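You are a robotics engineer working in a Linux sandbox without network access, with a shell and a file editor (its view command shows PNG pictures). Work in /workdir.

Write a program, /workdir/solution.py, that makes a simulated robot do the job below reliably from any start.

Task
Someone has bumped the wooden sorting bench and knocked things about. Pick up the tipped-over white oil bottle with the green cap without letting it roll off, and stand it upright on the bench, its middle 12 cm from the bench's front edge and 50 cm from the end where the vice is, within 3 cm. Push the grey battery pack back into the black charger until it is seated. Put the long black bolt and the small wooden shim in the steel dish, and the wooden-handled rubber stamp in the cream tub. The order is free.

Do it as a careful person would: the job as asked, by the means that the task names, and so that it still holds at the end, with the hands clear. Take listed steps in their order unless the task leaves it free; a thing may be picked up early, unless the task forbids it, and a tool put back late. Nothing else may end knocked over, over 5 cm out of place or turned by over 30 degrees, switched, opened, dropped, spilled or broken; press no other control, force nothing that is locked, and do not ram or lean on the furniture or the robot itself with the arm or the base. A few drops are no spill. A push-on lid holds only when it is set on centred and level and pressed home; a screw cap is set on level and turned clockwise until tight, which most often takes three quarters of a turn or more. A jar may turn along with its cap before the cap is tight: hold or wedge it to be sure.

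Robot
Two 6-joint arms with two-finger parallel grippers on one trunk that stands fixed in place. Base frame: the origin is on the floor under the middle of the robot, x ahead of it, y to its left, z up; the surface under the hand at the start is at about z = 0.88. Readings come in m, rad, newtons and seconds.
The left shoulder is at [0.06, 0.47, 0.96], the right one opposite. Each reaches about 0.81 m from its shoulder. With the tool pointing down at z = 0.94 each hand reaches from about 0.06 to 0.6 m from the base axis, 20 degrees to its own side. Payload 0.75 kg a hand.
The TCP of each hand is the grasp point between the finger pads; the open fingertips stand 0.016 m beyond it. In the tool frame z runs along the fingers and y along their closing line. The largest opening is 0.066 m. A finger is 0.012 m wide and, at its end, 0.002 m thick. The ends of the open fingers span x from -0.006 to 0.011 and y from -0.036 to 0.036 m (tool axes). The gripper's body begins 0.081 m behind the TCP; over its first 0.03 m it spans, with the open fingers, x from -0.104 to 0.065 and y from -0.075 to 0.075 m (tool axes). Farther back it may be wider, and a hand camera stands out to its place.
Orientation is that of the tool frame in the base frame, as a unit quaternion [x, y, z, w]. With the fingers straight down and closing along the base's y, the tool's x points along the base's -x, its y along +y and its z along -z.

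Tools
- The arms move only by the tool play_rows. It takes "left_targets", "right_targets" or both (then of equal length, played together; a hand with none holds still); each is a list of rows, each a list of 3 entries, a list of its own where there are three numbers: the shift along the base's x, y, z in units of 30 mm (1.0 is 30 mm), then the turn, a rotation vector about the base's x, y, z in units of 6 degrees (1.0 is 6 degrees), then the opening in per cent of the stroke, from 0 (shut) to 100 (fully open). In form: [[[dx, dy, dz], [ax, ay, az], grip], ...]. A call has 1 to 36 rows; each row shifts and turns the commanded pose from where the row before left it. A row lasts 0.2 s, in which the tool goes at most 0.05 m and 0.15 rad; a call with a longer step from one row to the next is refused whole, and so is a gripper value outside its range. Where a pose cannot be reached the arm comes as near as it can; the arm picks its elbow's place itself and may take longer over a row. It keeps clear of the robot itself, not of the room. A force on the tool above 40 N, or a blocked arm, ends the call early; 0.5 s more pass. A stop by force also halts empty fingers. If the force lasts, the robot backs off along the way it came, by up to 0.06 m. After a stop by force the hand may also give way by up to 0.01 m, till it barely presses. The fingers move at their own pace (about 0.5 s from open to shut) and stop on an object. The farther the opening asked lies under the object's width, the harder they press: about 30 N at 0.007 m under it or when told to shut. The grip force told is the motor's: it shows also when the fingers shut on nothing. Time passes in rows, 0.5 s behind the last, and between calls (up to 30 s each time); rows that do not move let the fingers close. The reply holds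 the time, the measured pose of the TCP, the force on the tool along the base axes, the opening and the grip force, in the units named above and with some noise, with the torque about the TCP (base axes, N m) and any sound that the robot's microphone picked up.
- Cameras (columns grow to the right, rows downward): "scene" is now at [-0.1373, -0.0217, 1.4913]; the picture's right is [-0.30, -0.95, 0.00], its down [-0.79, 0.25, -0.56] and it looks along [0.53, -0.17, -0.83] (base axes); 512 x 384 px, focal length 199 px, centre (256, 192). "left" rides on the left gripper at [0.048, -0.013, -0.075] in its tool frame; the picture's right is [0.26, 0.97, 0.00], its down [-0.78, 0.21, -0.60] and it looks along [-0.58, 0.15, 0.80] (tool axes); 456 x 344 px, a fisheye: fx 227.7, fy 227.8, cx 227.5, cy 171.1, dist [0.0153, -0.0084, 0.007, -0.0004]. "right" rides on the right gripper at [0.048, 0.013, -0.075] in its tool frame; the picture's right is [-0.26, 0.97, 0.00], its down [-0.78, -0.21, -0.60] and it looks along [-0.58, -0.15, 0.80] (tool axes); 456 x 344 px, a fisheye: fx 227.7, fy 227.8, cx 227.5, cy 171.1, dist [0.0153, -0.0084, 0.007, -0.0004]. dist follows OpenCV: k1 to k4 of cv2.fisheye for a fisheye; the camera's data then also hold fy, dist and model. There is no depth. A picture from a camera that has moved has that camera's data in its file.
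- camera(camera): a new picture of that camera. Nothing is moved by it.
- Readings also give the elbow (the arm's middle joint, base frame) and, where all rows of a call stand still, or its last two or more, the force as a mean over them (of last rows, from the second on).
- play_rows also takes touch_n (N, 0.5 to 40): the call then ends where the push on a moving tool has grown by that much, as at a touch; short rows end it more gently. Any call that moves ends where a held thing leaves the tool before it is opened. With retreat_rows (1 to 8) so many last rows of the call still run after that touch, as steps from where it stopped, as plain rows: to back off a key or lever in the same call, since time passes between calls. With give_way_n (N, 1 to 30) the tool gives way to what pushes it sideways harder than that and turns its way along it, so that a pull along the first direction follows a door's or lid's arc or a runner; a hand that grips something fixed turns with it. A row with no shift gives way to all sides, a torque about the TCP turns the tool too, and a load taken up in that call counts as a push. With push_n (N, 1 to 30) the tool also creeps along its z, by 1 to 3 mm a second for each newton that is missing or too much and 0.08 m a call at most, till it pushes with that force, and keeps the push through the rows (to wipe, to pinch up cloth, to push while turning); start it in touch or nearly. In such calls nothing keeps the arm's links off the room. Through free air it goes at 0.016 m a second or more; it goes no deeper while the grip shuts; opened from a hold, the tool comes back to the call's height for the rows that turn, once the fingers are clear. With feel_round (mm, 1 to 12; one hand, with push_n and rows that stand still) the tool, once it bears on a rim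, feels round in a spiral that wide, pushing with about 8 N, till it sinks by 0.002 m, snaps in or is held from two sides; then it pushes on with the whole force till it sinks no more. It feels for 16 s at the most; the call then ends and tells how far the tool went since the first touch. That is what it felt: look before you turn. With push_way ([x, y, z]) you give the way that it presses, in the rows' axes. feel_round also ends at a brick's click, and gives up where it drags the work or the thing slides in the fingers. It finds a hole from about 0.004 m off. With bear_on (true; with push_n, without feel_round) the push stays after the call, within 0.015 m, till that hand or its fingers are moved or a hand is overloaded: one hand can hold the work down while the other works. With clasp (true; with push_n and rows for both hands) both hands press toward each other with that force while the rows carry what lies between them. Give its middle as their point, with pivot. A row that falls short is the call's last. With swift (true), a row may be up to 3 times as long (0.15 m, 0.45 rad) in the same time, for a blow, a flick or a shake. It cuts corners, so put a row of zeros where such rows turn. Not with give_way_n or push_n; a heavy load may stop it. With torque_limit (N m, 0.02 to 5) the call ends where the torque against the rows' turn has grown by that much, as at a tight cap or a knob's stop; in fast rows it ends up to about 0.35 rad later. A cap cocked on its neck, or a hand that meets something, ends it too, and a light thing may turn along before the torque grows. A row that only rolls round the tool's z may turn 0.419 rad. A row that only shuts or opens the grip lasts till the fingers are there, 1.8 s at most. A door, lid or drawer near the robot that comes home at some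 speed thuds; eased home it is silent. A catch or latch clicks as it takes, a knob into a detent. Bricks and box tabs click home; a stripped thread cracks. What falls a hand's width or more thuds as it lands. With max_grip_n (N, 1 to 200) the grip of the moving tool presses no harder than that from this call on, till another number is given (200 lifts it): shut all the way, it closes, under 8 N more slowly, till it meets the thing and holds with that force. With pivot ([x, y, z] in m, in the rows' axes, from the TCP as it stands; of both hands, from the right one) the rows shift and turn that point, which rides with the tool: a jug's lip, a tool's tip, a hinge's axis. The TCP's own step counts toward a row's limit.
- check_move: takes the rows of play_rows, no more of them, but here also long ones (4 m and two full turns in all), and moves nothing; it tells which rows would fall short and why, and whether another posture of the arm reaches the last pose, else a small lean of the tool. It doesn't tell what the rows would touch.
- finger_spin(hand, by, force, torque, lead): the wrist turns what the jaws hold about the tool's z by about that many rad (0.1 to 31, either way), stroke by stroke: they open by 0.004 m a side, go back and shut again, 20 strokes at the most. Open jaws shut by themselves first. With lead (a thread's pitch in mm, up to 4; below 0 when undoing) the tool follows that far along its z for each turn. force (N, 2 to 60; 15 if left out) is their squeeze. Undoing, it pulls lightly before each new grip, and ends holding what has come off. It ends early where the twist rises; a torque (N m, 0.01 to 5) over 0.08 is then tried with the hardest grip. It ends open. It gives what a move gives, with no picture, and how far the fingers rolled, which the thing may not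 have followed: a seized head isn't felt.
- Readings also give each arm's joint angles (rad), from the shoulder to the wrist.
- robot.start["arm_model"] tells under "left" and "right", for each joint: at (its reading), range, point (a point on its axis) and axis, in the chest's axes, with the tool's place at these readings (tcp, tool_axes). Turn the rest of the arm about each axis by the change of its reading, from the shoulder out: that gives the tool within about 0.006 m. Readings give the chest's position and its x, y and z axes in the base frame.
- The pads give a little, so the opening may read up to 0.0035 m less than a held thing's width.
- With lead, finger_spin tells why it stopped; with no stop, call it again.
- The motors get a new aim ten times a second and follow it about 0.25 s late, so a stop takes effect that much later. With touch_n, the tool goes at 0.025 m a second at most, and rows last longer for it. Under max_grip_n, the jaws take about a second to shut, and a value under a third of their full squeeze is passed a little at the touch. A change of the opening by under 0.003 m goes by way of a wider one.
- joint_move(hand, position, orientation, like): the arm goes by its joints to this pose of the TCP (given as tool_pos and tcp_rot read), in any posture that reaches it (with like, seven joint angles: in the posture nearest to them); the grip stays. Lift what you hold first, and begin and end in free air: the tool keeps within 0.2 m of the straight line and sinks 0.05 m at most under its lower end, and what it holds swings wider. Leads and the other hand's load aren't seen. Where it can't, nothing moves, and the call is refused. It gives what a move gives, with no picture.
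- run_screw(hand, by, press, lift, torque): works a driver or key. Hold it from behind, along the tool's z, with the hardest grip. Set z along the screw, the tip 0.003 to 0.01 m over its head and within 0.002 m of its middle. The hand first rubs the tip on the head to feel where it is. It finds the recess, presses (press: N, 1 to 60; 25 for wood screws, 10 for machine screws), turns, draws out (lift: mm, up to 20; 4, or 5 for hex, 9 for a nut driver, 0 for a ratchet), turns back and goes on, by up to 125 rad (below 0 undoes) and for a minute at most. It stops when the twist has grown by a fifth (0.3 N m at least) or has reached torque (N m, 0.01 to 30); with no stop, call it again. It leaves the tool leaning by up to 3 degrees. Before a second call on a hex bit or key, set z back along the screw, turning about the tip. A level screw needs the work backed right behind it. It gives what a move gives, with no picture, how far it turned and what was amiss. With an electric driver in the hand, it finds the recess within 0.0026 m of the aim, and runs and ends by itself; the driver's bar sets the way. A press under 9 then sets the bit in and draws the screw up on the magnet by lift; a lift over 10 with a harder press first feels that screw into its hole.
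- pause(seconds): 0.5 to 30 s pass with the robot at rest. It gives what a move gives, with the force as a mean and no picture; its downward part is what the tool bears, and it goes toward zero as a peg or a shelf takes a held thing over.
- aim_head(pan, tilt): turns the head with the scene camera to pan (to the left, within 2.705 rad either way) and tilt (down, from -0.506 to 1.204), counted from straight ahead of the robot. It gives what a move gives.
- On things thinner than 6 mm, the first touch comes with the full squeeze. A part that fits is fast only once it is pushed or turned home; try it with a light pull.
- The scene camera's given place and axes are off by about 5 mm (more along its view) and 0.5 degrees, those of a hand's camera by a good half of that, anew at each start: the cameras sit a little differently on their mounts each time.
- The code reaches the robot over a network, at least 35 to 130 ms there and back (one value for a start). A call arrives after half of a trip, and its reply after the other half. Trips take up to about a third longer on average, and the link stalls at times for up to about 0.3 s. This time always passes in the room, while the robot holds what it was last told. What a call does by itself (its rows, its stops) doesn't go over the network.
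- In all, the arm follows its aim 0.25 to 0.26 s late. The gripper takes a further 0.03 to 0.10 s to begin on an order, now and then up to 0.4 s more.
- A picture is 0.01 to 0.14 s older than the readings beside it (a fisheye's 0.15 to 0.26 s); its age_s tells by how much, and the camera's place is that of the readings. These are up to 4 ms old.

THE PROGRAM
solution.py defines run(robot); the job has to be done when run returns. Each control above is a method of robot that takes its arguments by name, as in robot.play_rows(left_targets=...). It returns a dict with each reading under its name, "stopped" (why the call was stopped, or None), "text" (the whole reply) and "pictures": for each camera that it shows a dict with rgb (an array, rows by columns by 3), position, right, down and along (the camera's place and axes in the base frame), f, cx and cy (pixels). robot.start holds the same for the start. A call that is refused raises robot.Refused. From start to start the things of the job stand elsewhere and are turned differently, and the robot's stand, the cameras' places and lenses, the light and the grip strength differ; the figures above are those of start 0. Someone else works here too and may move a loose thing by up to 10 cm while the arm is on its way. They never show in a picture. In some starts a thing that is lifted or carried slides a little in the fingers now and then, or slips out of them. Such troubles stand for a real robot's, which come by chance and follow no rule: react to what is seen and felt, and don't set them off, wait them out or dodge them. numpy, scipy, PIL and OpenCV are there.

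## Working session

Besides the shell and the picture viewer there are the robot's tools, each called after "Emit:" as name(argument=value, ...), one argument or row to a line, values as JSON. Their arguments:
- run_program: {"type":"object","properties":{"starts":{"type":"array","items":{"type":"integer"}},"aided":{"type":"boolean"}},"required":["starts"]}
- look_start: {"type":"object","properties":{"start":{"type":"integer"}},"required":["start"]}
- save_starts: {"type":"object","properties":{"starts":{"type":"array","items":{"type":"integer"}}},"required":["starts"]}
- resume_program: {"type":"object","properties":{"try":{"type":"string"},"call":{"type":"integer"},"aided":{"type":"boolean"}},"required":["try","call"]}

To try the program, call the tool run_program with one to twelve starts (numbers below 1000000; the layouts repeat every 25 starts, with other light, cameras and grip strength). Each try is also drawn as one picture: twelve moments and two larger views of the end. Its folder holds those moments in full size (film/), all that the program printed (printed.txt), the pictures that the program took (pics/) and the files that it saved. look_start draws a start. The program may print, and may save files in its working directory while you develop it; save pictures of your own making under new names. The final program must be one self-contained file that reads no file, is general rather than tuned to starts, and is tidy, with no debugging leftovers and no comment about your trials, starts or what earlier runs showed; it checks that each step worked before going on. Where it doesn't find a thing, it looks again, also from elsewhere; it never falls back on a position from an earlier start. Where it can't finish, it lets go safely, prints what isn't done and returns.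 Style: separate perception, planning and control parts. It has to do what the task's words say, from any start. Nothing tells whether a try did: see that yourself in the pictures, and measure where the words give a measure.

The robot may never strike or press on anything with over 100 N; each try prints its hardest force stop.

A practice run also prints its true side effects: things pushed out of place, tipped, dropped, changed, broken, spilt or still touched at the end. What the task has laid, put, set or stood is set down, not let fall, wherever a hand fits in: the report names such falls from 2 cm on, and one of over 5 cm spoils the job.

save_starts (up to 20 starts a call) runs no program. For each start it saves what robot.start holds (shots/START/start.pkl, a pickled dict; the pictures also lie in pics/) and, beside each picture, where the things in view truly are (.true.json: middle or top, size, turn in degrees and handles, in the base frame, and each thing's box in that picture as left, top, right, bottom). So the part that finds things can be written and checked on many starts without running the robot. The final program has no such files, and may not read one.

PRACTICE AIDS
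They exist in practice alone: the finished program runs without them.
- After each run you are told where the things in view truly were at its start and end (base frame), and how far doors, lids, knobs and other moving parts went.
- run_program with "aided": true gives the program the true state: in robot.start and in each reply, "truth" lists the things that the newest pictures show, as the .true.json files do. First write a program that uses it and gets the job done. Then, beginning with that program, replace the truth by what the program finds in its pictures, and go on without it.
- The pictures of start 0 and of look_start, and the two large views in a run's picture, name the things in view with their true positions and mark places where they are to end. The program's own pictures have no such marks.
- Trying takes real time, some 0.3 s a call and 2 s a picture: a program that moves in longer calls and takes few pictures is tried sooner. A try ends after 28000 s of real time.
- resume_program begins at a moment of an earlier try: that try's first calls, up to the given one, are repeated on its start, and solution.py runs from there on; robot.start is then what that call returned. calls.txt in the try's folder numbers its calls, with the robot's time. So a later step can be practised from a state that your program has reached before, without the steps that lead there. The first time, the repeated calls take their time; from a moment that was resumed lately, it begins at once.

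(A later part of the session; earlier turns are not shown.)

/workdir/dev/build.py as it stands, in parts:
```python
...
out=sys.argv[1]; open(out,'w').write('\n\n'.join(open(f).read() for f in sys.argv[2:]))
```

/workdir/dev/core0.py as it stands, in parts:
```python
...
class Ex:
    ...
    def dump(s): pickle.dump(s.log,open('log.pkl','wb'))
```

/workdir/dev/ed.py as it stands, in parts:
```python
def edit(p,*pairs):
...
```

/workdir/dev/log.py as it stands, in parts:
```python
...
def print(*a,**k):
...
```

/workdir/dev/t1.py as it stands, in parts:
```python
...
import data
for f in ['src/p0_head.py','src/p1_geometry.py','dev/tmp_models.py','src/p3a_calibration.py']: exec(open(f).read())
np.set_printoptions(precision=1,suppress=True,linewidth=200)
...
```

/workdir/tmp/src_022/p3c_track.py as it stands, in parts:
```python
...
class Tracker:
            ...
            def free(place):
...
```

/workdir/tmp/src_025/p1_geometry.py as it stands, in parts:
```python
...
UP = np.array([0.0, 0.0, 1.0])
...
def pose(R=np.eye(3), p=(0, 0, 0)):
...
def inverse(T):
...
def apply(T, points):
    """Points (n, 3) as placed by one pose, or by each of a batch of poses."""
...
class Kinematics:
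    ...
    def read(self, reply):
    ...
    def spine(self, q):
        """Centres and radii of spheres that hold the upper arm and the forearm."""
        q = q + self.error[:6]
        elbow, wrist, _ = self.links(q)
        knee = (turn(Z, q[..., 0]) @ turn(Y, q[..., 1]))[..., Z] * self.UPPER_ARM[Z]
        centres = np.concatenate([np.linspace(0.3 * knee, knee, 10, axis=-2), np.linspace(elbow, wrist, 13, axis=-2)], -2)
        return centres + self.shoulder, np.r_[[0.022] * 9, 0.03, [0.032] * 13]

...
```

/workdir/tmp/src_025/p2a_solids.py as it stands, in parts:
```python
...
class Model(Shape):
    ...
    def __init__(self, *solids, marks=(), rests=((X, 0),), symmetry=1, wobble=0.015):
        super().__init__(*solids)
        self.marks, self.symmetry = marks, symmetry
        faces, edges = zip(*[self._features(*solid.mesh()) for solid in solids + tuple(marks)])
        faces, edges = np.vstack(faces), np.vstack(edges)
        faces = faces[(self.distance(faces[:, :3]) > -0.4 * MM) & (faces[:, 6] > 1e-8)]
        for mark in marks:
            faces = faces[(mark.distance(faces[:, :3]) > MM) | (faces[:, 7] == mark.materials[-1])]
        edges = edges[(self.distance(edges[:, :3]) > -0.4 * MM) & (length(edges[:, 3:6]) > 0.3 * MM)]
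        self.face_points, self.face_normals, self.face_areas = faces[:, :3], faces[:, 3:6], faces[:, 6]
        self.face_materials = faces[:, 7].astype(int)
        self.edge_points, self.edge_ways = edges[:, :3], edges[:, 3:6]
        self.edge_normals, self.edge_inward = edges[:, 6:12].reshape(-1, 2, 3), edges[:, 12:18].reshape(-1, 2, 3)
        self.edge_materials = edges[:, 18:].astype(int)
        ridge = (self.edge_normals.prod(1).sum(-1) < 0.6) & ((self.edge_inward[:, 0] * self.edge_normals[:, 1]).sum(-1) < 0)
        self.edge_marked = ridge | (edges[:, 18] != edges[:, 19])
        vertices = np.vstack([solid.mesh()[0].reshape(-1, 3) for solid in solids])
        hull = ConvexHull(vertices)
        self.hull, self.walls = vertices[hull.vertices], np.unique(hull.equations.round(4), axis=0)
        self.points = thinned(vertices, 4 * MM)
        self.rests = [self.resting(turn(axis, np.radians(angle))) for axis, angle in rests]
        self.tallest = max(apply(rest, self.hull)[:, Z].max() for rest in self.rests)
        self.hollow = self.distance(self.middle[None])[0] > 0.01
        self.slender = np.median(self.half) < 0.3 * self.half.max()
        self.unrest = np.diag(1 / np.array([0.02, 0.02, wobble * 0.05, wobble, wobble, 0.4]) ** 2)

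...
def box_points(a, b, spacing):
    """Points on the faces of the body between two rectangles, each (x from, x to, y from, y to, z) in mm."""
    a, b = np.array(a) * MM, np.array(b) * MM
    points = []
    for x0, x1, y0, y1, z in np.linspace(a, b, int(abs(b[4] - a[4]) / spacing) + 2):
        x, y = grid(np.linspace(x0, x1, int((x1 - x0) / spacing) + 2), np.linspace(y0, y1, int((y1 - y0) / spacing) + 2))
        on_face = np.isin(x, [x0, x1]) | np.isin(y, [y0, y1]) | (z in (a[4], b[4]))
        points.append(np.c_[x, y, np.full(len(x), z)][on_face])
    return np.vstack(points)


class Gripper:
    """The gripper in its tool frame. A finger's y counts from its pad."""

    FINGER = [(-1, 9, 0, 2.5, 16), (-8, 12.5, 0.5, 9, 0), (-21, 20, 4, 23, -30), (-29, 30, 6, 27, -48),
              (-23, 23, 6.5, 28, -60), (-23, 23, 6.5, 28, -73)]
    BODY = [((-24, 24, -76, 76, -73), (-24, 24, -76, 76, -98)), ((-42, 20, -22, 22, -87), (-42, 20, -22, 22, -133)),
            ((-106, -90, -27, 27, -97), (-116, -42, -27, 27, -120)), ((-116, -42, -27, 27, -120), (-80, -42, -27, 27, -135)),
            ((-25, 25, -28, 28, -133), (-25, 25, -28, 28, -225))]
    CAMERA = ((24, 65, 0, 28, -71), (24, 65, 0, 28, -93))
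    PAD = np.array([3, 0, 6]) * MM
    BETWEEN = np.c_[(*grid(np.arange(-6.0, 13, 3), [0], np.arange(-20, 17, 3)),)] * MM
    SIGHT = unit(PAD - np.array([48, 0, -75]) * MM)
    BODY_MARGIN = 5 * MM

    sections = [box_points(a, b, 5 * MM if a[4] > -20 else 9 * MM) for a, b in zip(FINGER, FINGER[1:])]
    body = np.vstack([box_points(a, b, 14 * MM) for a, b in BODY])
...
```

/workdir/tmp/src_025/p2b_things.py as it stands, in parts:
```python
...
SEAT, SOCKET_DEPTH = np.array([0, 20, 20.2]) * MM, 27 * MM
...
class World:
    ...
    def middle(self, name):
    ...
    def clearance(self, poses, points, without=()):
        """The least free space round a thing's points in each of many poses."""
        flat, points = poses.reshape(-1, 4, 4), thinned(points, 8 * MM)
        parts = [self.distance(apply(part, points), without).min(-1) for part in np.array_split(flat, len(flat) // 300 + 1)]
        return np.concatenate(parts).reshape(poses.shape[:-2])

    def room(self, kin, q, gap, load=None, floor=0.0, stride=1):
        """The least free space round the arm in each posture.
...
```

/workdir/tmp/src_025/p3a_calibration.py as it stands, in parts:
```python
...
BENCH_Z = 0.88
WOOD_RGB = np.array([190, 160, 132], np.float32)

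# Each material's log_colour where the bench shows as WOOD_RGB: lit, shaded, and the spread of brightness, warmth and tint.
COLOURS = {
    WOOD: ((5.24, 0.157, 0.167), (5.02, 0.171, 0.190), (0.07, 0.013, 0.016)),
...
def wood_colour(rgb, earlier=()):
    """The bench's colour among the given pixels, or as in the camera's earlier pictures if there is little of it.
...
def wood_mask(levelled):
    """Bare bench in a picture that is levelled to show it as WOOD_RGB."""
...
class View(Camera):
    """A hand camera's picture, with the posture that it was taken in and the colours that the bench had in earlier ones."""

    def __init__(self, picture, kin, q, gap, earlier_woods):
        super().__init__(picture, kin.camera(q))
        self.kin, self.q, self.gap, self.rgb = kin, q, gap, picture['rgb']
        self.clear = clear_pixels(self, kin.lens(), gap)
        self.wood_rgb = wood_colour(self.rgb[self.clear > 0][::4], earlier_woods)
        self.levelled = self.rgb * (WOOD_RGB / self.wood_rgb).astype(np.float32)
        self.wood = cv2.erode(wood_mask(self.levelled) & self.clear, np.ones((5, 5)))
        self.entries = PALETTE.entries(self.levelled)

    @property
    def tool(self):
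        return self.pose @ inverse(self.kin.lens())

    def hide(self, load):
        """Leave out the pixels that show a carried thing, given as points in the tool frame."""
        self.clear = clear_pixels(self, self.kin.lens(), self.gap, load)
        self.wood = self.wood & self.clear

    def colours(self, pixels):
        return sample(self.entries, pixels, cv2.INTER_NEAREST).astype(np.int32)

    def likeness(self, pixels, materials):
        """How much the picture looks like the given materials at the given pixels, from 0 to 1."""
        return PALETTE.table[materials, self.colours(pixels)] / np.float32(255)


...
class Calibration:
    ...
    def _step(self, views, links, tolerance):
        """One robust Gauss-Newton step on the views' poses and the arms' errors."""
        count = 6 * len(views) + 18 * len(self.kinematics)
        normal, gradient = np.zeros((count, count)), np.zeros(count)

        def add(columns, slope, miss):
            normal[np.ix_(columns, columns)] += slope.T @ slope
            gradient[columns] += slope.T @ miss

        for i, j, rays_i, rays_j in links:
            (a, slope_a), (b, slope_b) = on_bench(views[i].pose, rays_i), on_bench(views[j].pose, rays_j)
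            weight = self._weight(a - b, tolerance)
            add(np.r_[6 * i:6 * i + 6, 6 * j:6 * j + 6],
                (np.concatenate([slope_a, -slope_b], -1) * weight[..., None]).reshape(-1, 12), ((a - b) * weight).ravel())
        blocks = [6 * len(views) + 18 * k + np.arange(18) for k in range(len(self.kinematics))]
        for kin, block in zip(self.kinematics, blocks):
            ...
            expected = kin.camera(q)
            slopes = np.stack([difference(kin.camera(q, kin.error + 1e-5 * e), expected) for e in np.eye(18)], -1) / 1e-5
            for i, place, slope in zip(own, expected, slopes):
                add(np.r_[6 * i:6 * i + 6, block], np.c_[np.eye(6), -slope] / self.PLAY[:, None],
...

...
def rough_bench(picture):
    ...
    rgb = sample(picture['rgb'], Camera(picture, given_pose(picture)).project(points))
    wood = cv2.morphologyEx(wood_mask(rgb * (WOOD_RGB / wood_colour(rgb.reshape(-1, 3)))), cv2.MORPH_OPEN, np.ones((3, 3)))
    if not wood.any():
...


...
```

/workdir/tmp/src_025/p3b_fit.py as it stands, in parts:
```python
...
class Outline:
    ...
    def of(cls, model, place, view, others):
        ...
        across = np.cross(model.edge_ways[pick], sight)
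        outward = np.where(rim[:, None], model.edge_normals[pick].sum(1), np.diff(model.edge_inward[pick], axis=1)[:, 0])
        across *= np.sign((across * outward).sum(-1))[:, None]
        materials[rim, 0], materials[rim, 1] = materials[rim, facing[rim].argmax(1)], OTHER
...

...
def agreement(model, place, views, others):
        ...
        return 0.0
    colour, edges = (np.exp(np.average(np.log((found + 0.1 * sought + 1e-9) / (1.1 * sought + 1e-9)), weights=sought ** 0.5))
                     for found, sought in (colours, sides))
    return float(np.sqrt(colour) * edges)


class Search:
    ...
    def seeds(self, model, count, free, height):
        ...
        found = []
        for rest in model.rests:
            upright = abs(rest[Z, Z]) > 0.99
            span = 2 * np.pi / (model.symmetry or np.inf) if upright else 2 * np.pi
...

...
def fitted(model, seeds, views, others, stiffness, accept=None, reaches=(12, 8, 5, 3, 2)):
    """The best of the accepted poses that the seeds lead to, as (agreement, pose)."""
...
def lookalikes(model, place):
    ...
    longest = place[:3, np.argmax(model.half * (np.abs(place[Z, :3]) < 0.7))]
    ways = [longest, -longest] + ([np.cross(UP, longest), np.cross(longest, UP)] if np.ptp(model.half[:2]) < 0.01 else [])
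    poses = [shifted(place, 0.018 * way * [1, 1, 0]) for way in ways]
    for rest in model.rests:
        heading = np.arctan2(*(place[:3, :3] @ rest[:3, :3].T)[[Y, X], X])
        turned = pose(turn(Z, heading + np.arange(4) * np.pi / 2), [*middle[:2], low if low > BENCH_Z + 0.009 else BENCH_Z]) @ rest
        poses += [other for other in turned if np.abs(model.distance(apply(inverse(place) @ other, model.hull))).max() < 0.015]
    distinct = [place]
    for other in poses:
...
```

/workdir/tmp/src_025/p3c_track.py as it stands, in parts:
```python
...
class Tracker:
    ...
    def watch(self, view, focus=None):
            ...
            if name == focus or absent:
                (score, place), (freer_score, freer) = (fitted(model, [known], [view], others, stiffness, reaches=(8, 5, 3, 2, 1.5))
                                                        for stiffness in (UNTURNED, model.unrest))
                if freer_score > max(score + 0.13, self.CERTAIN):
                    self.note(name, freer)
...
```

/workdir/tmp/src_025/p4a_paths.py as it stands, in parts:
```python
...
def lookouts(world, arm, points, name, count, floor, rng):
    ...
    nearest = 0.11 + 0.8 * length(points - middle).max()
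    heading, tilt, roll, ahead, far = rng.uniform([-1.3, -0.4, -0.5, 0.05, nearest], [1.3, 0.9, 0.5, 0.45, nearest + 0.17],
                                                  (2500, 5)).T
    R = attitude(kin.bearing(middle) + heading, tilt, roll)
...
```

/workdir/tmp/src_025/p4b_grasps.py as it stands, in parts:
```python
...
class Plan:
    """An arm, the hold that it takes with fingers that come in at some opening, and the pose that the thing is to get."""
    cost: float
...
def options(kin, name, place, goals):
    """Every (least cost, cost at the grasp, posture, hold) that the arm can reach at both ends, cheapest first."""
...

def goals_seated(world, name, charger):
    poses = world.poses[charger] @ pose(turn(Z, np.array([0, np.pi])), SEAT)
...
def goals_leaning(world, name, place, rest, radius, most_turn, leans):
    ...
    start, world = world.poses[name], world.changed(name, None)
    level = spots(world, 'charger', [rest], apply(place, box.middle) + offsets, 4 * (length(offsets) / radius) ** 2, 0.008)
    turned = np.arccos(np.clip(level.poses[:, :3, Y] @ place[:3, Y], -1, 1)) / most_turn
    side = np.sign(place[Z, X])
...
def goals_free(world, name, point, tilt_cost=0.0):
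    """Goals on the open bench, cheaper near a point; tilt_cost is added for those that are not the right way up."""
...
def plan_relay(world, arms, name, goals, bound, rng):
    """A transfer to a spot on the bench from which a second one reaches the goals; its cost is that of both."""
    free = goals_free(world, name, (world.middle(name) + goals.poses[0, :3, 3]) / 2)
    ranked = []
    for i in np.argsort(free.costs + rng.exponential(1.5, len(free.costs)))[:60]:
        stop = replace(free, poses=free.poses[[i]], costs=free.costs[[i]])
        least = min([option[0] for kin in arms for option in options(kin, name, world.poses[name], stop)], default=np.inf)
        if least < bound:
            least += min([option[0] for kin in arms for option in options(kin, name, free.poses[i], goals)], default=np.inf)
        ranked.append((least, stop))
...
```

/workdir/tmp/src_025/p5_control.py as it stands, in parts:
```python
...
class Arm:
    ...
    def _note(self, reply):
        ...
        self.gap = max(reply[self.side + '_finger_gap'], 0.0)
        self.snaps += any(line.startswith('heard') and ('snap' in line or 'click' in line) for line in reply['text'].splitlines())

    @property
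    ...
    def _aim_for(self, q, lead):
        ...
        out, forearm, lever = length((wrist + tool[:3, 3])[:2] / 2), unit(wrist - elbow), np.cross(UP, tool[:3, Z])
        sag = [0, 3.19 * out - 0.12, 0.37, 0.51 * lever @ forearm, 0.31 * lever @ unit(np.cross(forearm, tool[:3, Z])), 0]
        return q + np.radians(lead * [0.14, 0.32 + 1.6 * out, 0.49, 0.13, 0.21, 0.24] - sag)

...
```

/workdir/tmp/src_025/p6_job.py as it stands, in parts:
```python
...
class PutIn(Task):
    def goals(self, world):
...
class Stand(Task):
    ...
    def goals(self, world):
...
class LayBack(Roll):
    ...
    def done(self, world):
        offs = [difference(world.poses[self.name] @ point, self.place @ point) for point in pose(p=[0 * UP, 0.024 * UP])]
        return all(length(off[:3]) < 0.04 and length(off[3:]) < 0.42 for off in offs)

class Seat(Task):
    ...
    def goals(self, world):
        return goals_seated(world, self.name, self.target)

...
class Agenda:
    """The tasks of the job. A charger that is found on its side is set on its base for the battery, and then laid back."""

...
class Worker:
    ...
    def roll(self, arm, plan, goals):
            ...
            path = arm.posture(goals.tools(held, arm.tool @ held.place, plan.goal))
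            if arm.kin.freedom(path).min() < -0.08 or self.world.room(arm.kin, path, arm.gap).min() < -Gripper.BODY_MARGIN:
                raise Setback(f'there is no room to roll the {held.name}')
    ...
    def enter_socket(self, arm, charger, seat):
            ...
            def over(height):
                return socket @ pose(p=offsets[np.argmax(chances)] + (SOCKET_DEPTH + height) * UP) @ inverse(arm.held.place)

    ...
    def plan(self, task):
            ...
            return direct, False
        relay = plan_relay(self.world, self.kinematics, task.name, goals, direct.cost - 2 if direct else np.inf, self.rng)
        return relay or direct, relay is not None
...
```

```bash
cd /workdir; python3 - <<'E'
exec(open('dev/ed.py').read())
edit('src/p1_geometry.py',
("np.concatenate([np.linspace(0.3 * knee, knee, 10, axis=-2), np.linspace(elbow, wrist, 13, axis=-2)], -2)",
 "np.concatenate([np.linspace(0.3 * knee, knee, 10, axis=-2),\n                                  np.linspace(elbow, wrist, 13, axis=-2)], -2)"))
edit('src/p2a_solids.py',
("(self.edge_normals.prod(1).sum(-1) < 0.6) & ((self.edge_inward", "(self.edge_normals.prod(1).sum(-1) < 0.6) & \\\n                ((self.edge_inward"),
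("int((x1 - x0) / spacing) + 2), np.linspace(y0", "int((x1 - x0) / spacing) + 2),\n                    np.linspace(y0"),
("(-116, -42, -27, 27, -120)), ((-116,", "(-116, -42, -27, 27, -120)),\n            ((-116,"))
edit('src/p2b_things.py',
("without).min(-1) for part in np.array_split(flat", "without).min(-1)\n                 for part in np.array_split(flat"))
edit('src/p3a_calibration.py',
("# Each material's log_colour where the bench shows as WOOD_RGB: lit, shaded, and the spread of brightness, warmth and tint.",
 "# Each material's log_colour where the bench shows as WOOD_RGB: lit, shaded, and the spread of brightness,\n# warmth and tint."),
("A hand camera's picture, with the posture that it was taken in and the colours that the bench had in earlier ones.",
 "A hand camera's picture with the posture that it was taken in, levelled by the colour of the bench."),
(".reshape(-1, 12), ((a - b) * weight).ravel())", ".reshape(-1, 12),\n                ((a - b) * weight).ravel())"),
("kin.error + 1e-5 * e), expected) for e in np.eye(18)]", "kin.error + 1e-5 * e), expected)\n                               for e in np.eye(18)]"),
("    wood = cv2.morphologyEx(wood_mask(rgb * (WOOD_RGB / wood_colour(rgb.reshape(-1, 3)))), cv2.MORPH_OPEN, np.ones((3, 3)))",
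 "    levelled = rgb * (WOOD_RGB / wood_colour(rgb.reshape(-1, 3)))\n    wood = cv2.morphologyEx(wood_mask(levelled), cv2.MORPH_OPEN, np.ones((3, 3)))"))
edit('src/p3b_fit.py',
("model.edge_normals[pick].sum(1), np.diff(", "model.edge_normals[pick].sum(1),\n                           np.diff("),
("(1.1 * sought + 1e-9)), weights=sought ** 0.5))", "(1.1 * sought + 1e-9)),\n                                       weights=sought ** 0.5))"),
("    ways = [longest, -longest] + ([np.cross(UP, longest), np.cross(longest, UP)] if np.ptp(model.half[:2]) < 0.01 else [])\n",
 "    ways = [longest, -longest]\n    if np.ptp(model.half[:2]) < 0.01:\n        ways += [np.cross(UP, longest), np.cross(longest, UP)]\n"),
("    for rest in model.rests:\n        heading = np.arctan2(*(place", "    below = [*middle[:2], low if low > BENCH_Z + 0.009 else BENCH_Z]\n    for rest in model.rests:\n        heading = np.arctan2(*(place"),
("np.pi / 2), [*middle[:2], low if low > BENCH_Z + 0.009 else BENCH_Z]) @ rest", "np.pi / 2), below) @ rest"),
("[other for other in turned if np.abs(", "[other for other in turned\n                  if np.abs("))
edit('src/p3c_track.py',
("(freer_score, freer) = (fitted(model, [known], [view], others, stiffness, reaches=(8, 5, 3, 2, 1.5))\n                                                        for stiffness",
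 "(freer_score, freer) = (\n                    fitted(model, [known], [view], others, stiffness, reaches=(8, 5, 3, 2, 1.5))\n                    for stiffness"))
edit('src/p4a_paths.py',
("0.05, nearest], [1.3, 0.9, 0.5, 0.45, nearest + 0.17],\n                                                  (2500, 5)).T",
 "0.05, nearest],\n                                                  [1.3, 0.9, 0.5, 0.45, nearest + 0.17], (2500, 5)).T"))
edit('src/p4b_grasps.py',
("An arm, the hold that it takes with fingers that come in at some opening, and the pose that the thing is to get.",
 "An arm, the hold that it takes, the pose that the thing is to get, and the fingers' opening on the way in."),
("apply(place, box.middle) + offsets, 4 * (length", "apply(place, box.middle) + offsets,\n                  4 * (length"),
("    free = goals_free(world, name, (world.middle(name) + goals.poses[0, :3, 3]) / 2)\n",
 "    def cheapest(place, ends):\n        return min([option[0] for kin in arms for option in options(kin, name, place, ends)], default=np.inf)\n\n    free = goals_free(world, name, (world.middle(name) + goals.poses[0, :3, 3]) / 2)\n"),
("least = min([option[0] for kin in arms for option in options(kin, name, world.poses[name], stop)], default=np.inf)", "least = cheapest(world.poses[name], stop)"),
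("least += min([option[0] for kin in arms for option in options(kin, name, free.poses[i], goals)], default=np.inf)", "least += cheapest(free.poses[i], goals)"),
("def goals_seated(world, name, charger):", "def goals_seated(world, charger):"))
edit('src/p5_control.py',
("'click' in line) for line in", "'click' in line)\n                          for line in"),
("0.51 * lever @ forearm, 0.31 *", "0.51 * lever @ forearm,\n               0.31 *"))
edit('src/p6_job.py',
("self.place @ point) for point in pose(", "self.place @ point)\n                for point in pose("),
('''"""The tasks of the job. A charger that is found on its side is set on its base for the battery, and then laid back."""''',
 '''"""The tasks of the job. A charger found on its side is set on its base for the battery, and then laid back."""'''),
("< -0.08 or self.world.room(arm.kin, path, arm.gap).min() < -Gripper.BODY_MARGIN:", "< -0.08 or \\\n                    self.world.room(arm.kin, path, arm.gap).min() < -Gripper.BODY_MARGIN:"),
("                return socket @ pose(p=offsets[np.argmax(chances)] + (SOCKET_DEPTH + height) * UP) @ inverse(arm.held.place)",
 "                spot = offsets[np.argmax(chances)] + (SOCKET_DEPTH + height) * UP\n                return socket @ pose(p=spot) @ inverse(arm.held.place)"),
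("        relay = plan_relay(self.world, self.kinematics, task.name, goals, direct.cost - 2 if direct else np.inf, self.rng)",
 "        bound = direct.cost - 2 if direct else np.inf\n        relay = plan_relay(self.world, self.kinematics, task.name, goals, bound, self.rng)"),
("goals_seated(world, self.name, self.target)", "goals_seated(world, self.target)"))
E
dev/mk.sh; awk 'length>120' solution.py | wc -l; python3 - <<'E'
import ast
def fs(p):
    t=ast.parse(open(p).read()); out={}
    for n in ast.walk(t):
        if isinstance(n,(ast.FunctionDef,ast.ClassDef,ast.Module)) and ast.get_docstring(n): n.body=n.body[1:]
    for n in t.body:
        for m in (n.body if isinstance(n,ast.ClassDef) else [n]):
            k=(n.name+'.' if isinstance(n,ast.ClassDef) else '')+getattr(m,'name',ast.unparse(m)[:40]); out[k]=ast.dump(m)
    return out
a,b=fs('/workdir/tmp/plain_026.py'),fs('/workdir/solution.py')
print([k for k in set(a)|set(b) if a.get(k)!=b.get(k)])
E
cd /tmp && python3 -c "
import sys; sys.dont_write_bytecode=True; sys.path.insert(0,'/workdir'); import solution; print('imports')"; cd /workdir; grep -n -A22 "^def plan_relay" solution.py; grep -n -A20 "^def lookalikes" solution.py; md5sum solution.py
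```

```text
2538 solution.py
0
['lookalikes', 'Seat.goals', 'Worker.enter_socket', 'Worker.plan', 'rough_bench', 'goals_seated', 'plan_relay']
imports
1754:def plan_relay(world, arms, name, goals, bound, rng):
1755-    """A transfer to a spot on the bench from which a second one reaches the goals; its cost is that of both."""
1756-    def cheapest(place, ends):
1757-        return min([option[0] for kin in arms for option in options(kin, name, place, ends)], default=np.inf)
1758-
1759-    free = goals_free(world, name, (world.middle(name) + goals.poses[0, :3, 3]) / 2)
1760-    ranked = []
1761-    for i in np.argsort(free.costs + rng.exponential(1.5, len(free.costs)))[:60]:
1762-        stop = replace(free, poses=free.poses[[i]], costs=free.costs[[i]])
1763-        least = cheapest(world.poses[name], stop)
1764-        if least < bound:
1765-            least += cheapest(free.poses[i], goals)
1766-        ranked.append((least, stop))
1767-    best = None
1768-    for least, stop in sorted(ranked, key=lambda pair: pair[0])[:8]:
1769-        first = plan_transfer(world, arms, name, stop, bound) if least < bound else None
1770-        second = first and plan_transfer(world.changed(name, stop.poses[0]), arms, name, goals, bound - first.cost)
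1771-        if second:
1772-            best = replace(first, cost=first.cost + second.cost)
1773-            bound = best.cost - 0.3
1774-    return best
1775-
1776-
1164:def lookalikes(model, place):
1165-    """Poses that a fit could have mistaken for this one: slid a little, turned round, or lying on another side."""
1166-    middle, low = apply(place, model.middle), apply(place, model.hull)[:, Z].min()
1167-    longest = place[:3, np.argmax(model.half * (np.abs(place[Z, :3]) < 0.7))]
1168-    ways = [longest, -longest]
1169-    if np.ptp(model.half[:2]) < 0.01:
1170-        ways += [np.cross(UP, longest), np.cross(longest, UP)]
1171-    poses = [shifted(place, 0.018 * way * [1, 1, 0]) for way in ways]
1172-    below = [*middle[:2], low if low > BENCH_Z + 0.009 else BENCH_Z]
1173-    for rest in model.rests:
1174-        heading = np.arctan2(*(place[:3, :3] @ rest[:3, :3].T)[[Y, X], X])
1175-        turned = pose(turn(Z, heading + np.arange(4) * np.pi / 2), below) @ rest
1176-        poses += [other for other in turned
1177-                  if np.abs(model.distance(apply(inverse(place) @ other, model.hull))).max() < 0.015]
1178-    distinct = [place]
1179-    for other in poses:
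1180-        if all(model.apart(other, known) > 0.01 for known in distinct):
1181-            distinct.append(other)
1182-    return distinct[1:]
1183-
1184-
9b1d9a5c3ca44d4541b0d680db711a72  solution.py
```

Emit:
run_program(
  starts=[3000,3001,3002,3003,3004,3005,3006,3007],
  aided=false,
)

```text
start 3000: the program ran to its end; ended at 432 s after 196 calls; force stops 0; side effects: none; picture: runs/027_start3000/film.png
truly, at the start (base frame, m): battery charger middle [0.589, -0.253, 0.904], turned -64.0 degrees; roller bolt middle [0.382, -0.055, 0.884], turned -90.0 degrees; steel parts dish middle [0.605, -0.074, 0.901], turned 6.0 degrees; wooden shim middle [0.3, -0.17, 0.89], turned 29.0 degrees; silicone oil bottle middle [0.344, -0.437, 0.902], turned 2.0 degrees; side bench top top [0.538, -0.52, 0.88], turned -90.0 degrees; rubber stamp middle [0.35, -0.319, 0.919], turned -90.0 degrees; empty plastic tub middle [0.397, 0.108, 0.91], turned 145.0 degrees; spare battery pack middle [0.29, -0.07, 0.907], turned -90.0 degrees; vice jaw middle [0.233, 0.22, 0.95], slid to -0.0 (shut 0.0, open 0.08); lid middle [0.344, -0.494, 0.902], turned 2.0 degrees; vice screw bar middle [0.158, 0.22, 0.926], turned to -0.0 degrees (shut 0.0, open 200.0); parts scale middle [0.55, -0.5, 0.889], turned -90.0 degrees
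truly, at the end (base frame, m): battery charger middle [0.589, -0.253, 0.904], turned -64.0 degrees; roller bolt middle [0.593, -0.089, 0.898], turned 91.0 degrees; steel parts dish middle [0.606, -0.074, 0.901], turned 6.0 degrees; wooden shim middle [0.598, -0.069, 0.908], turned -139.0 degrees; silicone oil bottle middle [0.349, -0.153, 0.941], turned 164.0 degrees; side bench top top [0.538, -0.52, 0.88], turned -90.0 degrees; rubber stamp middle [0.396, 0.109, 0.923], turned -121.0 degrees; empty plastic tub middle [0.397, 0.108, 0.91], turned 145.0 degrees; ink pad middle [0.31, -0.68, 0.888], turned -90.0 degrees; motor test switch middle [0.43, -0.8, 0.951], turned to 0.0 degrees (shut 0.0, open 60.0); parts scale tare button middle [0.464, -0.555, 0.899], slid to -0.0 (shut 0.0, open 0.002)
truly, parts that move: vice jaw slides from 0 (shut) to 80 (open) mm: -0 at the start, -0 to -0 on the way, -0 at the end; vice screw bar turns from 0 (shut) to 200 (open) degrees: -0 at the start, -0 to -0 on the way, -0 at the end; motor test switch turns from 0 (shut) to 60 (open) degrees: 0 at the start, 0 to 0 on the way, 0 at the end; second left small parts cabinet drawer slides from 0 (shut) to 125 (open) mm: 0 at the start, 0 to 0 on the way, 0 at the end; second second small parts cabinet drawer slides from 0 (shut) to 125 (open) mm: 0 at the start, 0 to 0 on the way, 0 at the end; top left small parts cabinet drawer slides from 0 (shut) to 125 (open) mm: 0 at the start, 0 to 0 on the way, 0 at the end; top second small parts cabinet drawer slides from 0 (shut) to 125 (open) mm: 0 at the start, 0 to 0 on the way, 0 at the end; third left small parts cabinet drawer slides from 0 (shut) to 125 (open) mm: 0 at the start, 0 to 0 on the way, 0 at the end

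start 3001: the program ran to its end; ended at 470 s after 210 calls; force stops 0; side effects: none; picture: runs/027_start3001/film.png
truly, at the start (base frame, m): battery charger middle [0.567, -0.262, 0.904], turned -72.0 degrees; roller bolt middle [0.432, -0.005, 0.884], turned -90.0 degrees; steel parts dish middle [0.63, -0.065, 0.901], turned -27.0 degrees; wooden shim middle [0.467, -0.12, 0.89], turned -49.0 degrees; silicone oil bottle middle [0.394, -0.387, 0.902], turned 2.0 degrees; side bench top top [0.588, -0.47, 0.88], turned -90.0 degrees; rubber stamp middle [0.4, -0.269, 0.919], turned -90.0 degrees; empty plastic tub middle [0.498, 0.122, 0.91], turned -116.0 degrees; vice jaw middle [0.283, 0.27, 0.95], slid to -0.0 (shut 0.0, open 0.08); vice screw bar middle [0.208, 0.27, 0.926], turned to -0.0 degrees (shut 0.0, open 200.0); spare battery pack middle [0.34, -0.02, 0.907], turned -90.0 degrees; lid middle [0.394, -0.444, 0.902], turned 2.0 degrees
truly, at the end (base frame, m): battery charger middle [0.568, -0.262, 0.904], turned -72.0 degrees; roller bolt middle [0.635, -0.107, 0.899], turned 99.0 degrees; steel parts dish middle [0.63, -0.065, 0.901], turned -27.0 degrees; wooden shim middle [0.626, -0.059, 0.9], turned 33.0 degrees; silicone oil bottle middle [0.4, -0.102, 0.941], turned -30.0 degrees; side bench top top [0.588, -0.47, 0.88], turned -90.0 degrees; rubber stamp middle [0.411, 0.091, 0.923], turned 147.0 degrees; empty plastic tub middle [0.413, 0.09, 0.91], turned -110.0 degrees; ink pad middle [0.36, -0.63, 0.888], turned -90.0 degrees; motor test switch middle [0.48, -0.75, 0.951], turned to 0.0 degrees (shut 0.0, open 60.0); parts scale tare button middle [0.514, -0.505, 0.899], slid to -0.0 (shut 0.0, open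 0.002)
truly, parts that move: vice jaw slides from 0 (shut) to 80 (open) mm: -0 at the start, -0 to -0 on the way, -0 at the end; vice screw bar turns from 0 (shut) to 200 (open) degrees: -0 at the start, -0 to -0 on the way, -0 at the end; motor test switch turns from 0 (shut) to 60 (open) degrees: 0 at the start, 0 to 0 on the way, 0 at the end; second left small parts cabinet drawer slides from 0 (shut) to 125 (open) mm: 0 at the start, 0 to 0 on the way, 0 at the end; top left small parts cabinet drawer slides from 0 (shut) to 125 (open) mm: 0 at the start, 0 to 0 on the way, 0 at the end; second second small parts cabinet drawer slides from 0 (shut) to 125 (open) mm: 0 at the start, 0 to 0 on the way, 0 at the end; top second small parts cabinet drawer slides from 0 (shut) to 125 (open) mm: 0 at the start, 0 to 0 on the way, 0 at the end; left side bench drawer slides from 0 (shut) to 385 (open) mm: 0 at the start, 0 to 0 on the way, 0 at the end
Starting the step afresh: the tub is not where it was.

start 3002: the program ran to its end; ended at 472 s after 207 calls; force stops 0; side effects: none; picture: runs/027_start3002/film.png
truly, at the start (base frame, m): battery charger middle [0.53, -0.196, 0.904], turned -69.0 degrees; roller bolt middle [0.432, -0.005, 0.884], turned -90.0 degrees; steel parts dish middle [0.579, -0.03, 0.901], turned -93.0 degrees; wooden shim middle [0.295, -0.232, 0.89], turned 89.0 degrees; silicone oil bottle middle [0.394, -0.387, 0.902], turned 2.0 degrees; side bench top top [0.588, -0.47, 0.88], turned -90.0 degrees; rubber stamp middle [0.4, -0.27, 0.919], turned -90.0 degrees; empty plastic tub middle [0.489, 0.131, 0.91], turned 144.0 degrees; vice jaw middle [0.283, 0.27, 0.95], slid to -0.0 (shut 0.0, open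 0.08); spare battery pack middle [0.34, -0.02, 0.907], turned -90.0 degrees; vice screw bar middle [0.208, 0.27, 0.926], turned to -0.0 degrees (shut 0.0, open 200.0); lid middle [0.394, -0.444, 0.902], turned 2.0 degrees
truly, at the end (base frame, m): battery charger middle [0.529, -0.197, 0.904], turned -69.0 degrees; steel parts dish middle [0.579, -0.03, 0.901], turned -93.0 degrees; wooden shim middle [0.577, -0.028, 0.9], turned 33.0 degrees; silicone oil bottle middle [0.4, -0.106, 0.941], turned -30.0 degrees; side bench top top [0.588, -0.47, 0.88], turned -90.0 degrees; rubber stamp middle [0.49, 0.132, 0.923], turned -180.0 degrees; empty plastic tub middle [0.489, 0.131, 0.91], turned 144.0 degrees; ink pad middle [0.36, -0.63, 0.888], turned -90.0 degrees; motor test switch middle [0.48, -0.75, 0.951], turned to 0.0 degrees (shut 0.0, open 60.0); parts scale tare button middle [0.514, -0.505, 0.899], slid to -0.0 (shut 0.0, open 0.002); vice jaw middle [0.283, 0.27, 0.95], slid to -0.0 (shut 0.0, open 0.08)
truly, parts that move: vice jaw slides from 0 (shut) to 80 (open) mm: -0 at the start, -0 to -0 on the way, -0 at the end; vice screw bar turns from 0 (shut) to 200 (open) degrees: -0 at the start, -0 to -0 on the way, -0 at the end; motor test switch turns from 0 (shut) to 60 (open) degrees: 0 at the start, 0 to 0 on the way, 0 at the end; second left small parts cabinet drawer slides from 0 (shut) to 125 (open) mm: 0 at the start, 0 to 0 on the way, 0 at the end; top left small parts cabinet drawer slides from 0 (shut) to 125 (open) mm: 0 at the start, 0 to 0 on the way, 0 at the end; left side bench drawer slides from 0 (shut) to 385 (open) mm: 0 at the start, 0 to 0 on the way, 0 at the end; top right small parts cabinet drawer slides from 0 (shut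) to 125 (open) mm: 0 at the start, 0 to 0 on the way, 0 at the end; right side bench drawer slides from 0 (shut) to 385 (open) mm: 0 at the start, 0 to 0 on the way, 0 at the end

start 3003: the program ran to its end; ended at 1167 s after 441 calls; force stops 0; side effects: none; picture: runs/027_start3003/film.png
truly, at the start (base frame, m): battery charger middle [0.657, -0.108, 0.904], turned -50.0 degrees; roller bolt middle [0.482, 0.145, 0.884], turned -90.0 degrees; steel parts dish middle [0.705, 0.159, 0.901], turned -60.0 degrees; wooden shim middle [0.48, -0.02, 0.89], turned 173.0 degrees; silicone oil bottle middle [0.444, -0.237, 0.902], turned 2.0 degrees; side bench top top [0.638, -0.32, 0.88], turned -90.0 degrees; rubber stamp middle [0.45, -0.119, 0.919], turned -90.0 degrees; empty plastic tub middle [0.479, 0.268, 0.91], turned -177.0 degrees; spare battery pack middle [0.39, 0.13, 0.907], turned -90.0 degrees; motor test switch middle [0.53, -0.6, 0.951], turned to 0.0 degrees (shut 0.0, open 60.0); ink pad middle [0.41, -0.48, 0.888], turned -90.0 degrees; vice jaw middle [0.333, 0.42, 0.95], slid to -0.0 (shut 0.0, open 0.08); vice screw bar middle [0.258, 0.42, 0.926], turned to -0.0 degrees (shut 0.0, open 200.0); yellow flywheel guard middle [0.621, -0.816, 0.97], turned to -0.0 degrees (shut 0.0, open 100.0); motor flywheel middle [0.645, -0.775, 0.95], turned to 0.0 degrees (shut 0.0, open 360.0)
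truly, at the end (base frame, m): battery charger middle [0.657, -0.108, 0.904], turned -50.0 degrees; steel parts dish middle [0.705, 0.159, 0.901], turned -60.0 degrees; wooden shim middle [0.699, 0.15, 0.904], turned 153.0 degrees; silicone oil bottle middle [0.45, 0.047, 0.941], turned -16.0 degrees; side bench top top [0.638, -0.32, 0.88], turned -90.0 degrees; rubber stamp middle [0.559, 0.109, 0.896], turned -57.0 degrees; empty plastic tub middle [0.479, 0.268, 0.91], turned -177.0 degrees; vice screw bar middle [0.258, 0.42, 0.926], turned to -0.0 degrees (shut 0.0, open 200.0); vice jaw middle [0.333, 0.42, 0.95], slid to -0.0 (shut 0.0, open 0.08); ink pad middle [0.41, -0.48, 0.888], turned -90.0 degrees; motor test switch middle [0.53, -0.6, 0.951], turned to 0.0 degrees (shut 0.0, open 60.0)
truly, parts that move: motor test switch turns from 0 (shut) to 60 (open) degrees: 0 at the start, 0 to 0 on the way, 0 at the end; vice jaw slides from 0 (shut) to 80 (open) mm: -0 at the start, -0 to -0 on the way, -0 at the end; vice screw bar turns from 0 (shut) to 200 (open) degrees: -0 at the start, -0 to -0 on the way, -0 at the end; yellow flywheel guard turns from 0 (shut) to 100 (open) degrees: -0 at the start, -0 to -0 on the way, -0 at the end; motor flywheel turns from 0 (shut) to 360 (open) degrees: 0 at the start, 0 to 0 on the way, 0 at the end; second left small parts cabinet drawer slides from 0 (shut) to 125 (open) mm: 0 at the start, 0 to 0 on the way, 0 at the end; second second small parts cabinet drawer slides from 0 (shut) to 125 (open) mm: 0 at the start, 0 to 0 on the way, 0 at the end; top left small parts cabinet drawer slides from 0 (shut) to 125 (open) mm: 0 at the start, 0 to 0 on the way, 0 at the end
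Starting the step afresh: the shim is not where it was.
Starting the step afresh: the arm stopped: stopped in row 17 (left hand): the held thing left the tool; the commanded pose is now the measured one.
While freeing the left hand: the stamp is no longer between the fingers.
Starting the step afresh: the battery is no longer between the fingers.
Starting the step afresh: the arm stopped: stopped in row 18 (right hand): the held thing left the tool; the commanded pose is now the measured one.
While freeing the right hand: the bottle is no longer between the fingers.
Not done: the stamp in the tub.
Not done: the battery seated in the charger.

start 3004: the program ran to its end; ended at 388 s after 168 calls; force stops 0; side effects: none; picture: runs/027_start3004/film.png
truly, at the start (base frame, m): battery charger middle [0.67, -0.393, 0.92], turned 67.0 degrees; roller bolt middle [0.382, -0.055, 0.884], turned -90.0 degrees; steel parts dish middle [0.535, -0.092, 0.901], turned -20.0 degrees; wooden shim middle [0.316, -0.174, 0.89], turned -115.0 degrees; silicone oil bottle middle [0.344, -0.437, 0.902], turned 2.0 degrees; side bench top top [0.538, -0.52, 0.88], turned -90.0 degrees; rubber stamp middle [0.35, -0.319, 0.919], turned -90.0 degrees; empty plastic tub middle [0.321, 0.048, 0.91], turned 152.0 degrees; lid middle [0.344, -0.494, 0.902], turned 2.0 degrees; vice jaw middle [0.233, 0.22, 0.95], slid to -0.0 (shut 0.0, open 0.08); spare battery pack middle [0.29, -0.07, 0.907], turned -90.0 degrees; vice screw bar middle [0.158, 0.22, 0.926], turned to -0.0 degrees (shut 0.0, open 200.0); parts scale middle [0.549, -0.502, 0.889], turned -91.0 degrees; battery charger cord middle [0.659, -0.282, 0.916]
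truly, at the end (base frame, m): battery charger middle [0.67, -0.393, 0.92], turned 67.0 degrees; roller bolt middle [0.524, -0.106, 0.898], turned 141.0 degrees; steel parts dish middle [0.535, -0.092, 0.901], turned -20.0 degrees; wooden shim middle [0.545, -0.099, 0.903], turned -125.0 degrees; silicone oil bottle middle [0.351, -0.154, 0.941], turned 16.0 degrees; side bench top top [0.538, -0.52, 0.88], turned -90.0 degrees; rubber stamp middle [0.323, 0.047, 0.923], turned -17.0 degrees; empty plastic tub middle [0.321, 0.048, 0.91], turned 152.0 degrees; ink pad middle [0.31, -0.68, 0.888], turned -90.0 degrees; motor test switch middle [0.43, -0.8, 0.951], turned to 0.0 degrees (shut 0.0, open 60.0); parts scale tare button middle [0.462, -0.555, 0.899], slid to -0.0 (shut 0.0, open 0.002)
truly, parts that move: vice jaw slides from 0 (shut) to 80 (open) mm: -0 at the start, -0 to -0 on the way, -0 at the end; vice screw bar turns from 0 (shut) to 200 (open) degrees: -0 at the start, -0 to -0 on the way, -0 at the end; motor test switch turns from 0 (shut) to 60 (open) degrees: 0 at the start, 0 to 0 on the way, 0 at the end; second second small parts cabinet drawer slides from 0 (shut) to 125 (open) mm: 0 at the start, 0 to 0 on the way, 0 at the end; second left small parts cabinet drawer slides from 0 (shut) to 125 (open) mm: 0 at the start, 0 to 0 on the way, 0 at the end; top second small parts cabinet drawer slides from 0 (shut) to 125 (open) mm: 0 at the start, 0 to 0 on the way, 0 at the end; top left small parts cabinet drawer slides from 0 (shut) to 125 (open) mm: 0 at the start, 0 to 0 on the way, 0 at the end; third second small parts cabinet drawer slides from 0 (shut) to 125 (open) mm: 0 at the start, 0 to 0 on the way, 0 at the end
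Starting the step afresh: no grasp leads there.
Not done: the battery seated in the charger.
Not done: the charger on its base.

start 3005: the program ran to its end; ended at 628 s after 272 calls; force stops 0; side effects: none; picture: runs/027_start3005/film.png
truly, at the start (base frame, m): battery charger middle [0.63, -0.225, 0.904], turned 6.0 degrees; roller bolt middle [0.482, 0.045, 0.884], turned -90.0 degrees; steel parts dish middle [0.638, -0.006, 0.901], turned -122.0 degrees; wooden shim middle [0.37, -0.179, 0.89], turned -65.0 degrees; silicone oil bottle middle [0.444, -0.337, 0.902], turned 2.0 degrees; side bench top top [0.638, -0.42, 0.88], turned -90.0 degrees; rubber stamp middle [0.45, -0.22, 0.919], turned -90.0 degrees; empty plastic tub middle [0.478, 0.171, 0.91], turned -64.0 degrees; spare battery pack middle [0.39, 0.03, 0.907], turned -90.0 degrees; vice jaw middle [0.333, 0.32, 0.95], slid to -0.0 (shut 0.0, open 0.08); vice screw bar middle [0.258, 0.32, 0.926], turned to -0.0 degrees (shut 0.0, open 200.0); lid middle [0.444, -0.394, 0.902], turned 2.0 degrees
truly, at the end (base frame, m): battery charger middle [0.63, -0.225, 0.904], turned 6.0 degrees; roller bolt middle [0.626, -0.014, 0.898], turned 143.0 degrees; steel parts dish middle [0.638, -0.006, 0.901], turned -122.0 degrees; wooden shim middle [0.64, -0.009, 0.91], turned -40.0 degrees; silicone oil bottle middle [0.448, -0.054, 0.941], turned 0.0 degrees; side bench top top [0.638, -0.42, 0.88], turned -90.0 degrees; rubber stamp middle [0.478, 0.17, 0.923], turned 74.0 degrees; empty plastic tub middle [0.478, 0.171, 0.91], turned -64.0 degrees; ink pad middle [0.41, -0.58, 0.888], turned -90.0 degrees; motor test switch middle [0.53, -0.7, 0.951], turned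 to 0.0 degrees (shut 0.0, open 60.0); vice screw bar middle [0.258, 0.32, 0.926], turned to -0.0 degrees (shut 0.0, open 200.0); vice jaw middle [0.333, 0.32, 0.95], slid to -0.0 (shut 0.0, open 0.08)
truly, parts that move: vice jaw slides from 0 (shut) to 80 (open) mm: -0 at the start, -0 to -0 on the way, -0 at the end; vice screw bar turns from 0 (shut) to 200 (open) degrees: -0 at the start, -0 to -0 on the way, -0 at the end; motor test switch turns from 0 (shut) to 60 (open) degrees: 0 at the start, 0 to 0 on the way, 0 at the end; top left small parts cabinet drawer slides from 0 (shut) to 125 (open) mm: 0 at the start, 0 to 0 on the way, 0 at the end; second left small parts cabinet drawer slides from 0 (shut) to 125 (open) mm: 0 at the start, 0 to 0 on the way, 0 at the end; top second small parts cabinet drawer slides from 0 (shut) to 125 (open) mm: 0 at the start, 0 to 0 on the way, 0 at the end; second second small parts cabinet drawer slides from 0 (shut) to 125 (open) mm: 0 at the start, 0 to 0 on the way, 0 at the end; left side bench drawer slides from 0 (shut) to 385 (open) mm: 0 at the start, 0 to 0 on the way, 0 at the end
Starting the step afresh: the shim is not where it was.

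start 3006: the program ran to its end; ended at 670 s after 293 calls; force stops 0; side effects: none; picture: runs/027_start3006/film.png
truly, at the start (base frame, m): battery charger middle [0.694, -0.198, 0.904], turned -166.0 degrees; roller bolt middle [0.482, 0.045, 0.884], turned -90.0 degrees; steel parts dish middle [0.645, -0.015, 0.901], turned -159.0 degrees; wooden shim middle [0.448, -0.115, 0.89], turned 12.0 degrees; silicone oil bottle middle [0.444, -0.337, 0.902], turned 2.0 degrees; side bench top top [0.638, -0.42, 0.88], turned -90.0 degrees; rubber stamp middle [0.45, -0.219, 0.919], turned -90.0 degrees; empty plastic tub middle [0.47, 0.179, 0.91], turned 122.0 degrees; spare battery pack middle [0.39, 0.03, 0.907], turned -90.0 degrees; vice jaw middle [0.333, 0.32, 0.95], slid to -0.0 (shut 0.0, open 0.08); vice screw bar middle [0.258, 0.32, 0.926], turned to -0.0 degrees (shut 0.0, open 200.0); lid middle [0.444, -0.394, 0.902], turned 2.0 degrees
truly, at the end (base frame, m): battery charger middle [0.694, -0.198, 0.904], turned -167.0 degrees; steel parts dish middle [0.645, -0.015, 0.901], turned -159.0 degrees; wooden shim middle [0.644, -0.015, 0.904], turned 31.0 degrees; silicone oil bottle middle [0.45, -0.053, 0.941], turned 1.0 degrees; side bench top top [0.638, -0.42, 0.88], turned -90.0 degrees; rubber stamp middle [0.471, 0.178, 0.923], turned -61.0 degrees; empty plastic tub middle [0.47, 0.179, 0.91], turned 122.0 degrees; ink pad middle [0.41, -0.58, 0.888], turned -90.0 degrees; motor test switch middle [0.53, -0.7, 0.951], turned to 0.0 degrees (shut 0.0, open 60.0); vice screw bar middle [0.258, 0.32, 0.926], turned to -0.0 degrees (shut 0.0, open 200.0); vice jaw middle [0.333, 0.32, 0.95], slid to -0.0 (shut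 0.0, open 0.08)
truly, parts that move: vice jaw slides from 0 (shut) to 80 (open) mm: -0 at the start, -0 to -0 on the way, -0 at the end; vice screw bar turns from 0 (shut) to 200 (open) degrees: -0 at the start, -0 to -0 on the way, -0 at the end; motor test switch turns from 0 (shut) to 60 (open) degrees: 0 at the start, 0 to 0 on the way, 0 at the end; top left small parts cabinet drawer slides from 0 (shut) to 125 (open) mm: 0 at the start, 0 to 0 on the way, 0 at the end; second left small parts cabinet drawer slides from 0 (shut) to 125 (open) mm: 0 at the start, 0 to 0 on the way, 0 at the end; top second small parts cabinet drawer slides from 0 (shut) to 125 (open) mm: 0 at the start, 0 to 0 on the way, 0 at the end; second second small parts cabinet drawer slides from 0 (shut) to 125 (open) mm: 0 at the start, 0 to 0 on the way, 0 at the end; left side bench drawer slides from 0 (shut) to 385 (open) mm: 0 at the start, 0 to 0 on the way, 0 at the end
Starting the step afresh: the bolt is not where it was.
Starting the step afresh: the arm stopped: stopped in row 7 (right hand): the held thing left the tool; the commanded pose is now the measured one.
While freeing the right hand: the bottle is no longer between the fingers.
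Not done: the bolt in the dish.

start 3007: the program ran to its end; ended at 535 s after 237 calls; force stops 0; side effects: none; picture: runs/027_start3007/film.png
truly, at the start (base frame, m): battery charger middle [0.578, -0.254, 0.904], turned -171.0 degrees; roller bolt middle [0.382, -0.055, 0.884], turned -90.0 degrees; steel parts dish middle [0.514, -0.08, 0.901], turned 92.0 degrees; wooden shim middle [0.276, -0.156, 0.89], turned -33.0 degrees; silicone oil bottle middle [0.344, -0.437, 0.902], turned 2.0 degrees; side bench top top [0.538, -0.52, 0.88], turned -90.0 degrees; rubber stamp middle [0.35, -0.32, 0.919], turned -90.0 degrees; empty plastic tub middle [0.423, 0.103, 0.91], turned 36.0 degrees; spare battery pack middle [0.29, -0.07, 0.907], turned -90.0 degrees; vice jaw middle [0.233, 0.22, 0.95], slid to -0.0 (shut 0.0, open 0.08); lid middle [0.344, -0.494, 0.902], turned 2.0 degrees; vice screw bar middle [0.158, 0.22, 0.926], turned to -0.0 degrees (shut 0.0, open 200.0); parts scale middle [0.55, -0.5, 0.889], turned -90.0 degrees; battery charger cord middle [0.65, -0.288, 0.889]
truly, at the end (base frame, m): battery charger middle [0.578, -0.254, 0.904], turned -171.0 degrees; roller bolt middle [0.501, -0.08, 0.898], turned 160.0 degrees; steel parts dish middle [0.514, -0.08, 0.901], turned 92.0 degrees; wooden shim middle [0.514, -0.081, 0.904], turned -120.0 degrees; silicone oil bottle middle [0.351, -0.152, 0.941], turned -60.0 degrees; side bench top top [0.538, -0.52, 0.88], turned -90.0 degrees; rubber stamp middle [0.37, 0.038, 0.923], turned -60.0 degrees; empty plastic tub middle [0.37, 0.039, 0.91], turned 28.0 degrees; ink pad middle [0.31, -0.68, 0.888], turned -90.0 degrees; motor test switch middle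 [0.43, -0.8, 0.951], turned to 0.0 degrees (shut 0.0, open 60.0); parts scale tare button middle [0.464, -0.555, 0.899], slid to -0.0 (shut 0.0, open 0.002)
truly, parts that move: vice jaw slides from 0 (shut) to 80 (open) mm: -0 at the start, -0 to -0 on the way, -0 at the end; vice screw bar turns from 0 (shut) to 200 (open) degrees: -0 at the start, -0 to -0 on the way, -0 at the end; motor test switch turns from 0 (shut) to 60 (open) degrees: 0 at the start, 0 to 0 on the way, 0 at the end; second left small parts cabinet drawer slides from 0 (shut) to 125 (open) mm: 0 at the start, 0 to 0 on the way, 0 at the end; second second small parts cabinet drawer slides from 0 (shut) to 125 (open) mm: 0 at the start, 0 to 0 on the way, 0 at the end; top left small parts cabinet drawer slides from 0 (shut) to 125 (open) mm: 0 at the start, 0 to 0 on the way, 0 at the end; top second small parts cabinet drawer slides from 0 (shut) to 125 (open) mm: 0 at the start, 0 to 0 on the way, 0 at the end; third left small parts cabinet drawer slides from 0 (shut) to 125 (open) mm: 0 at the start, 0 to 0 on the way, 0 at the end
Starting the step afresh: the tub is not where it was.
```

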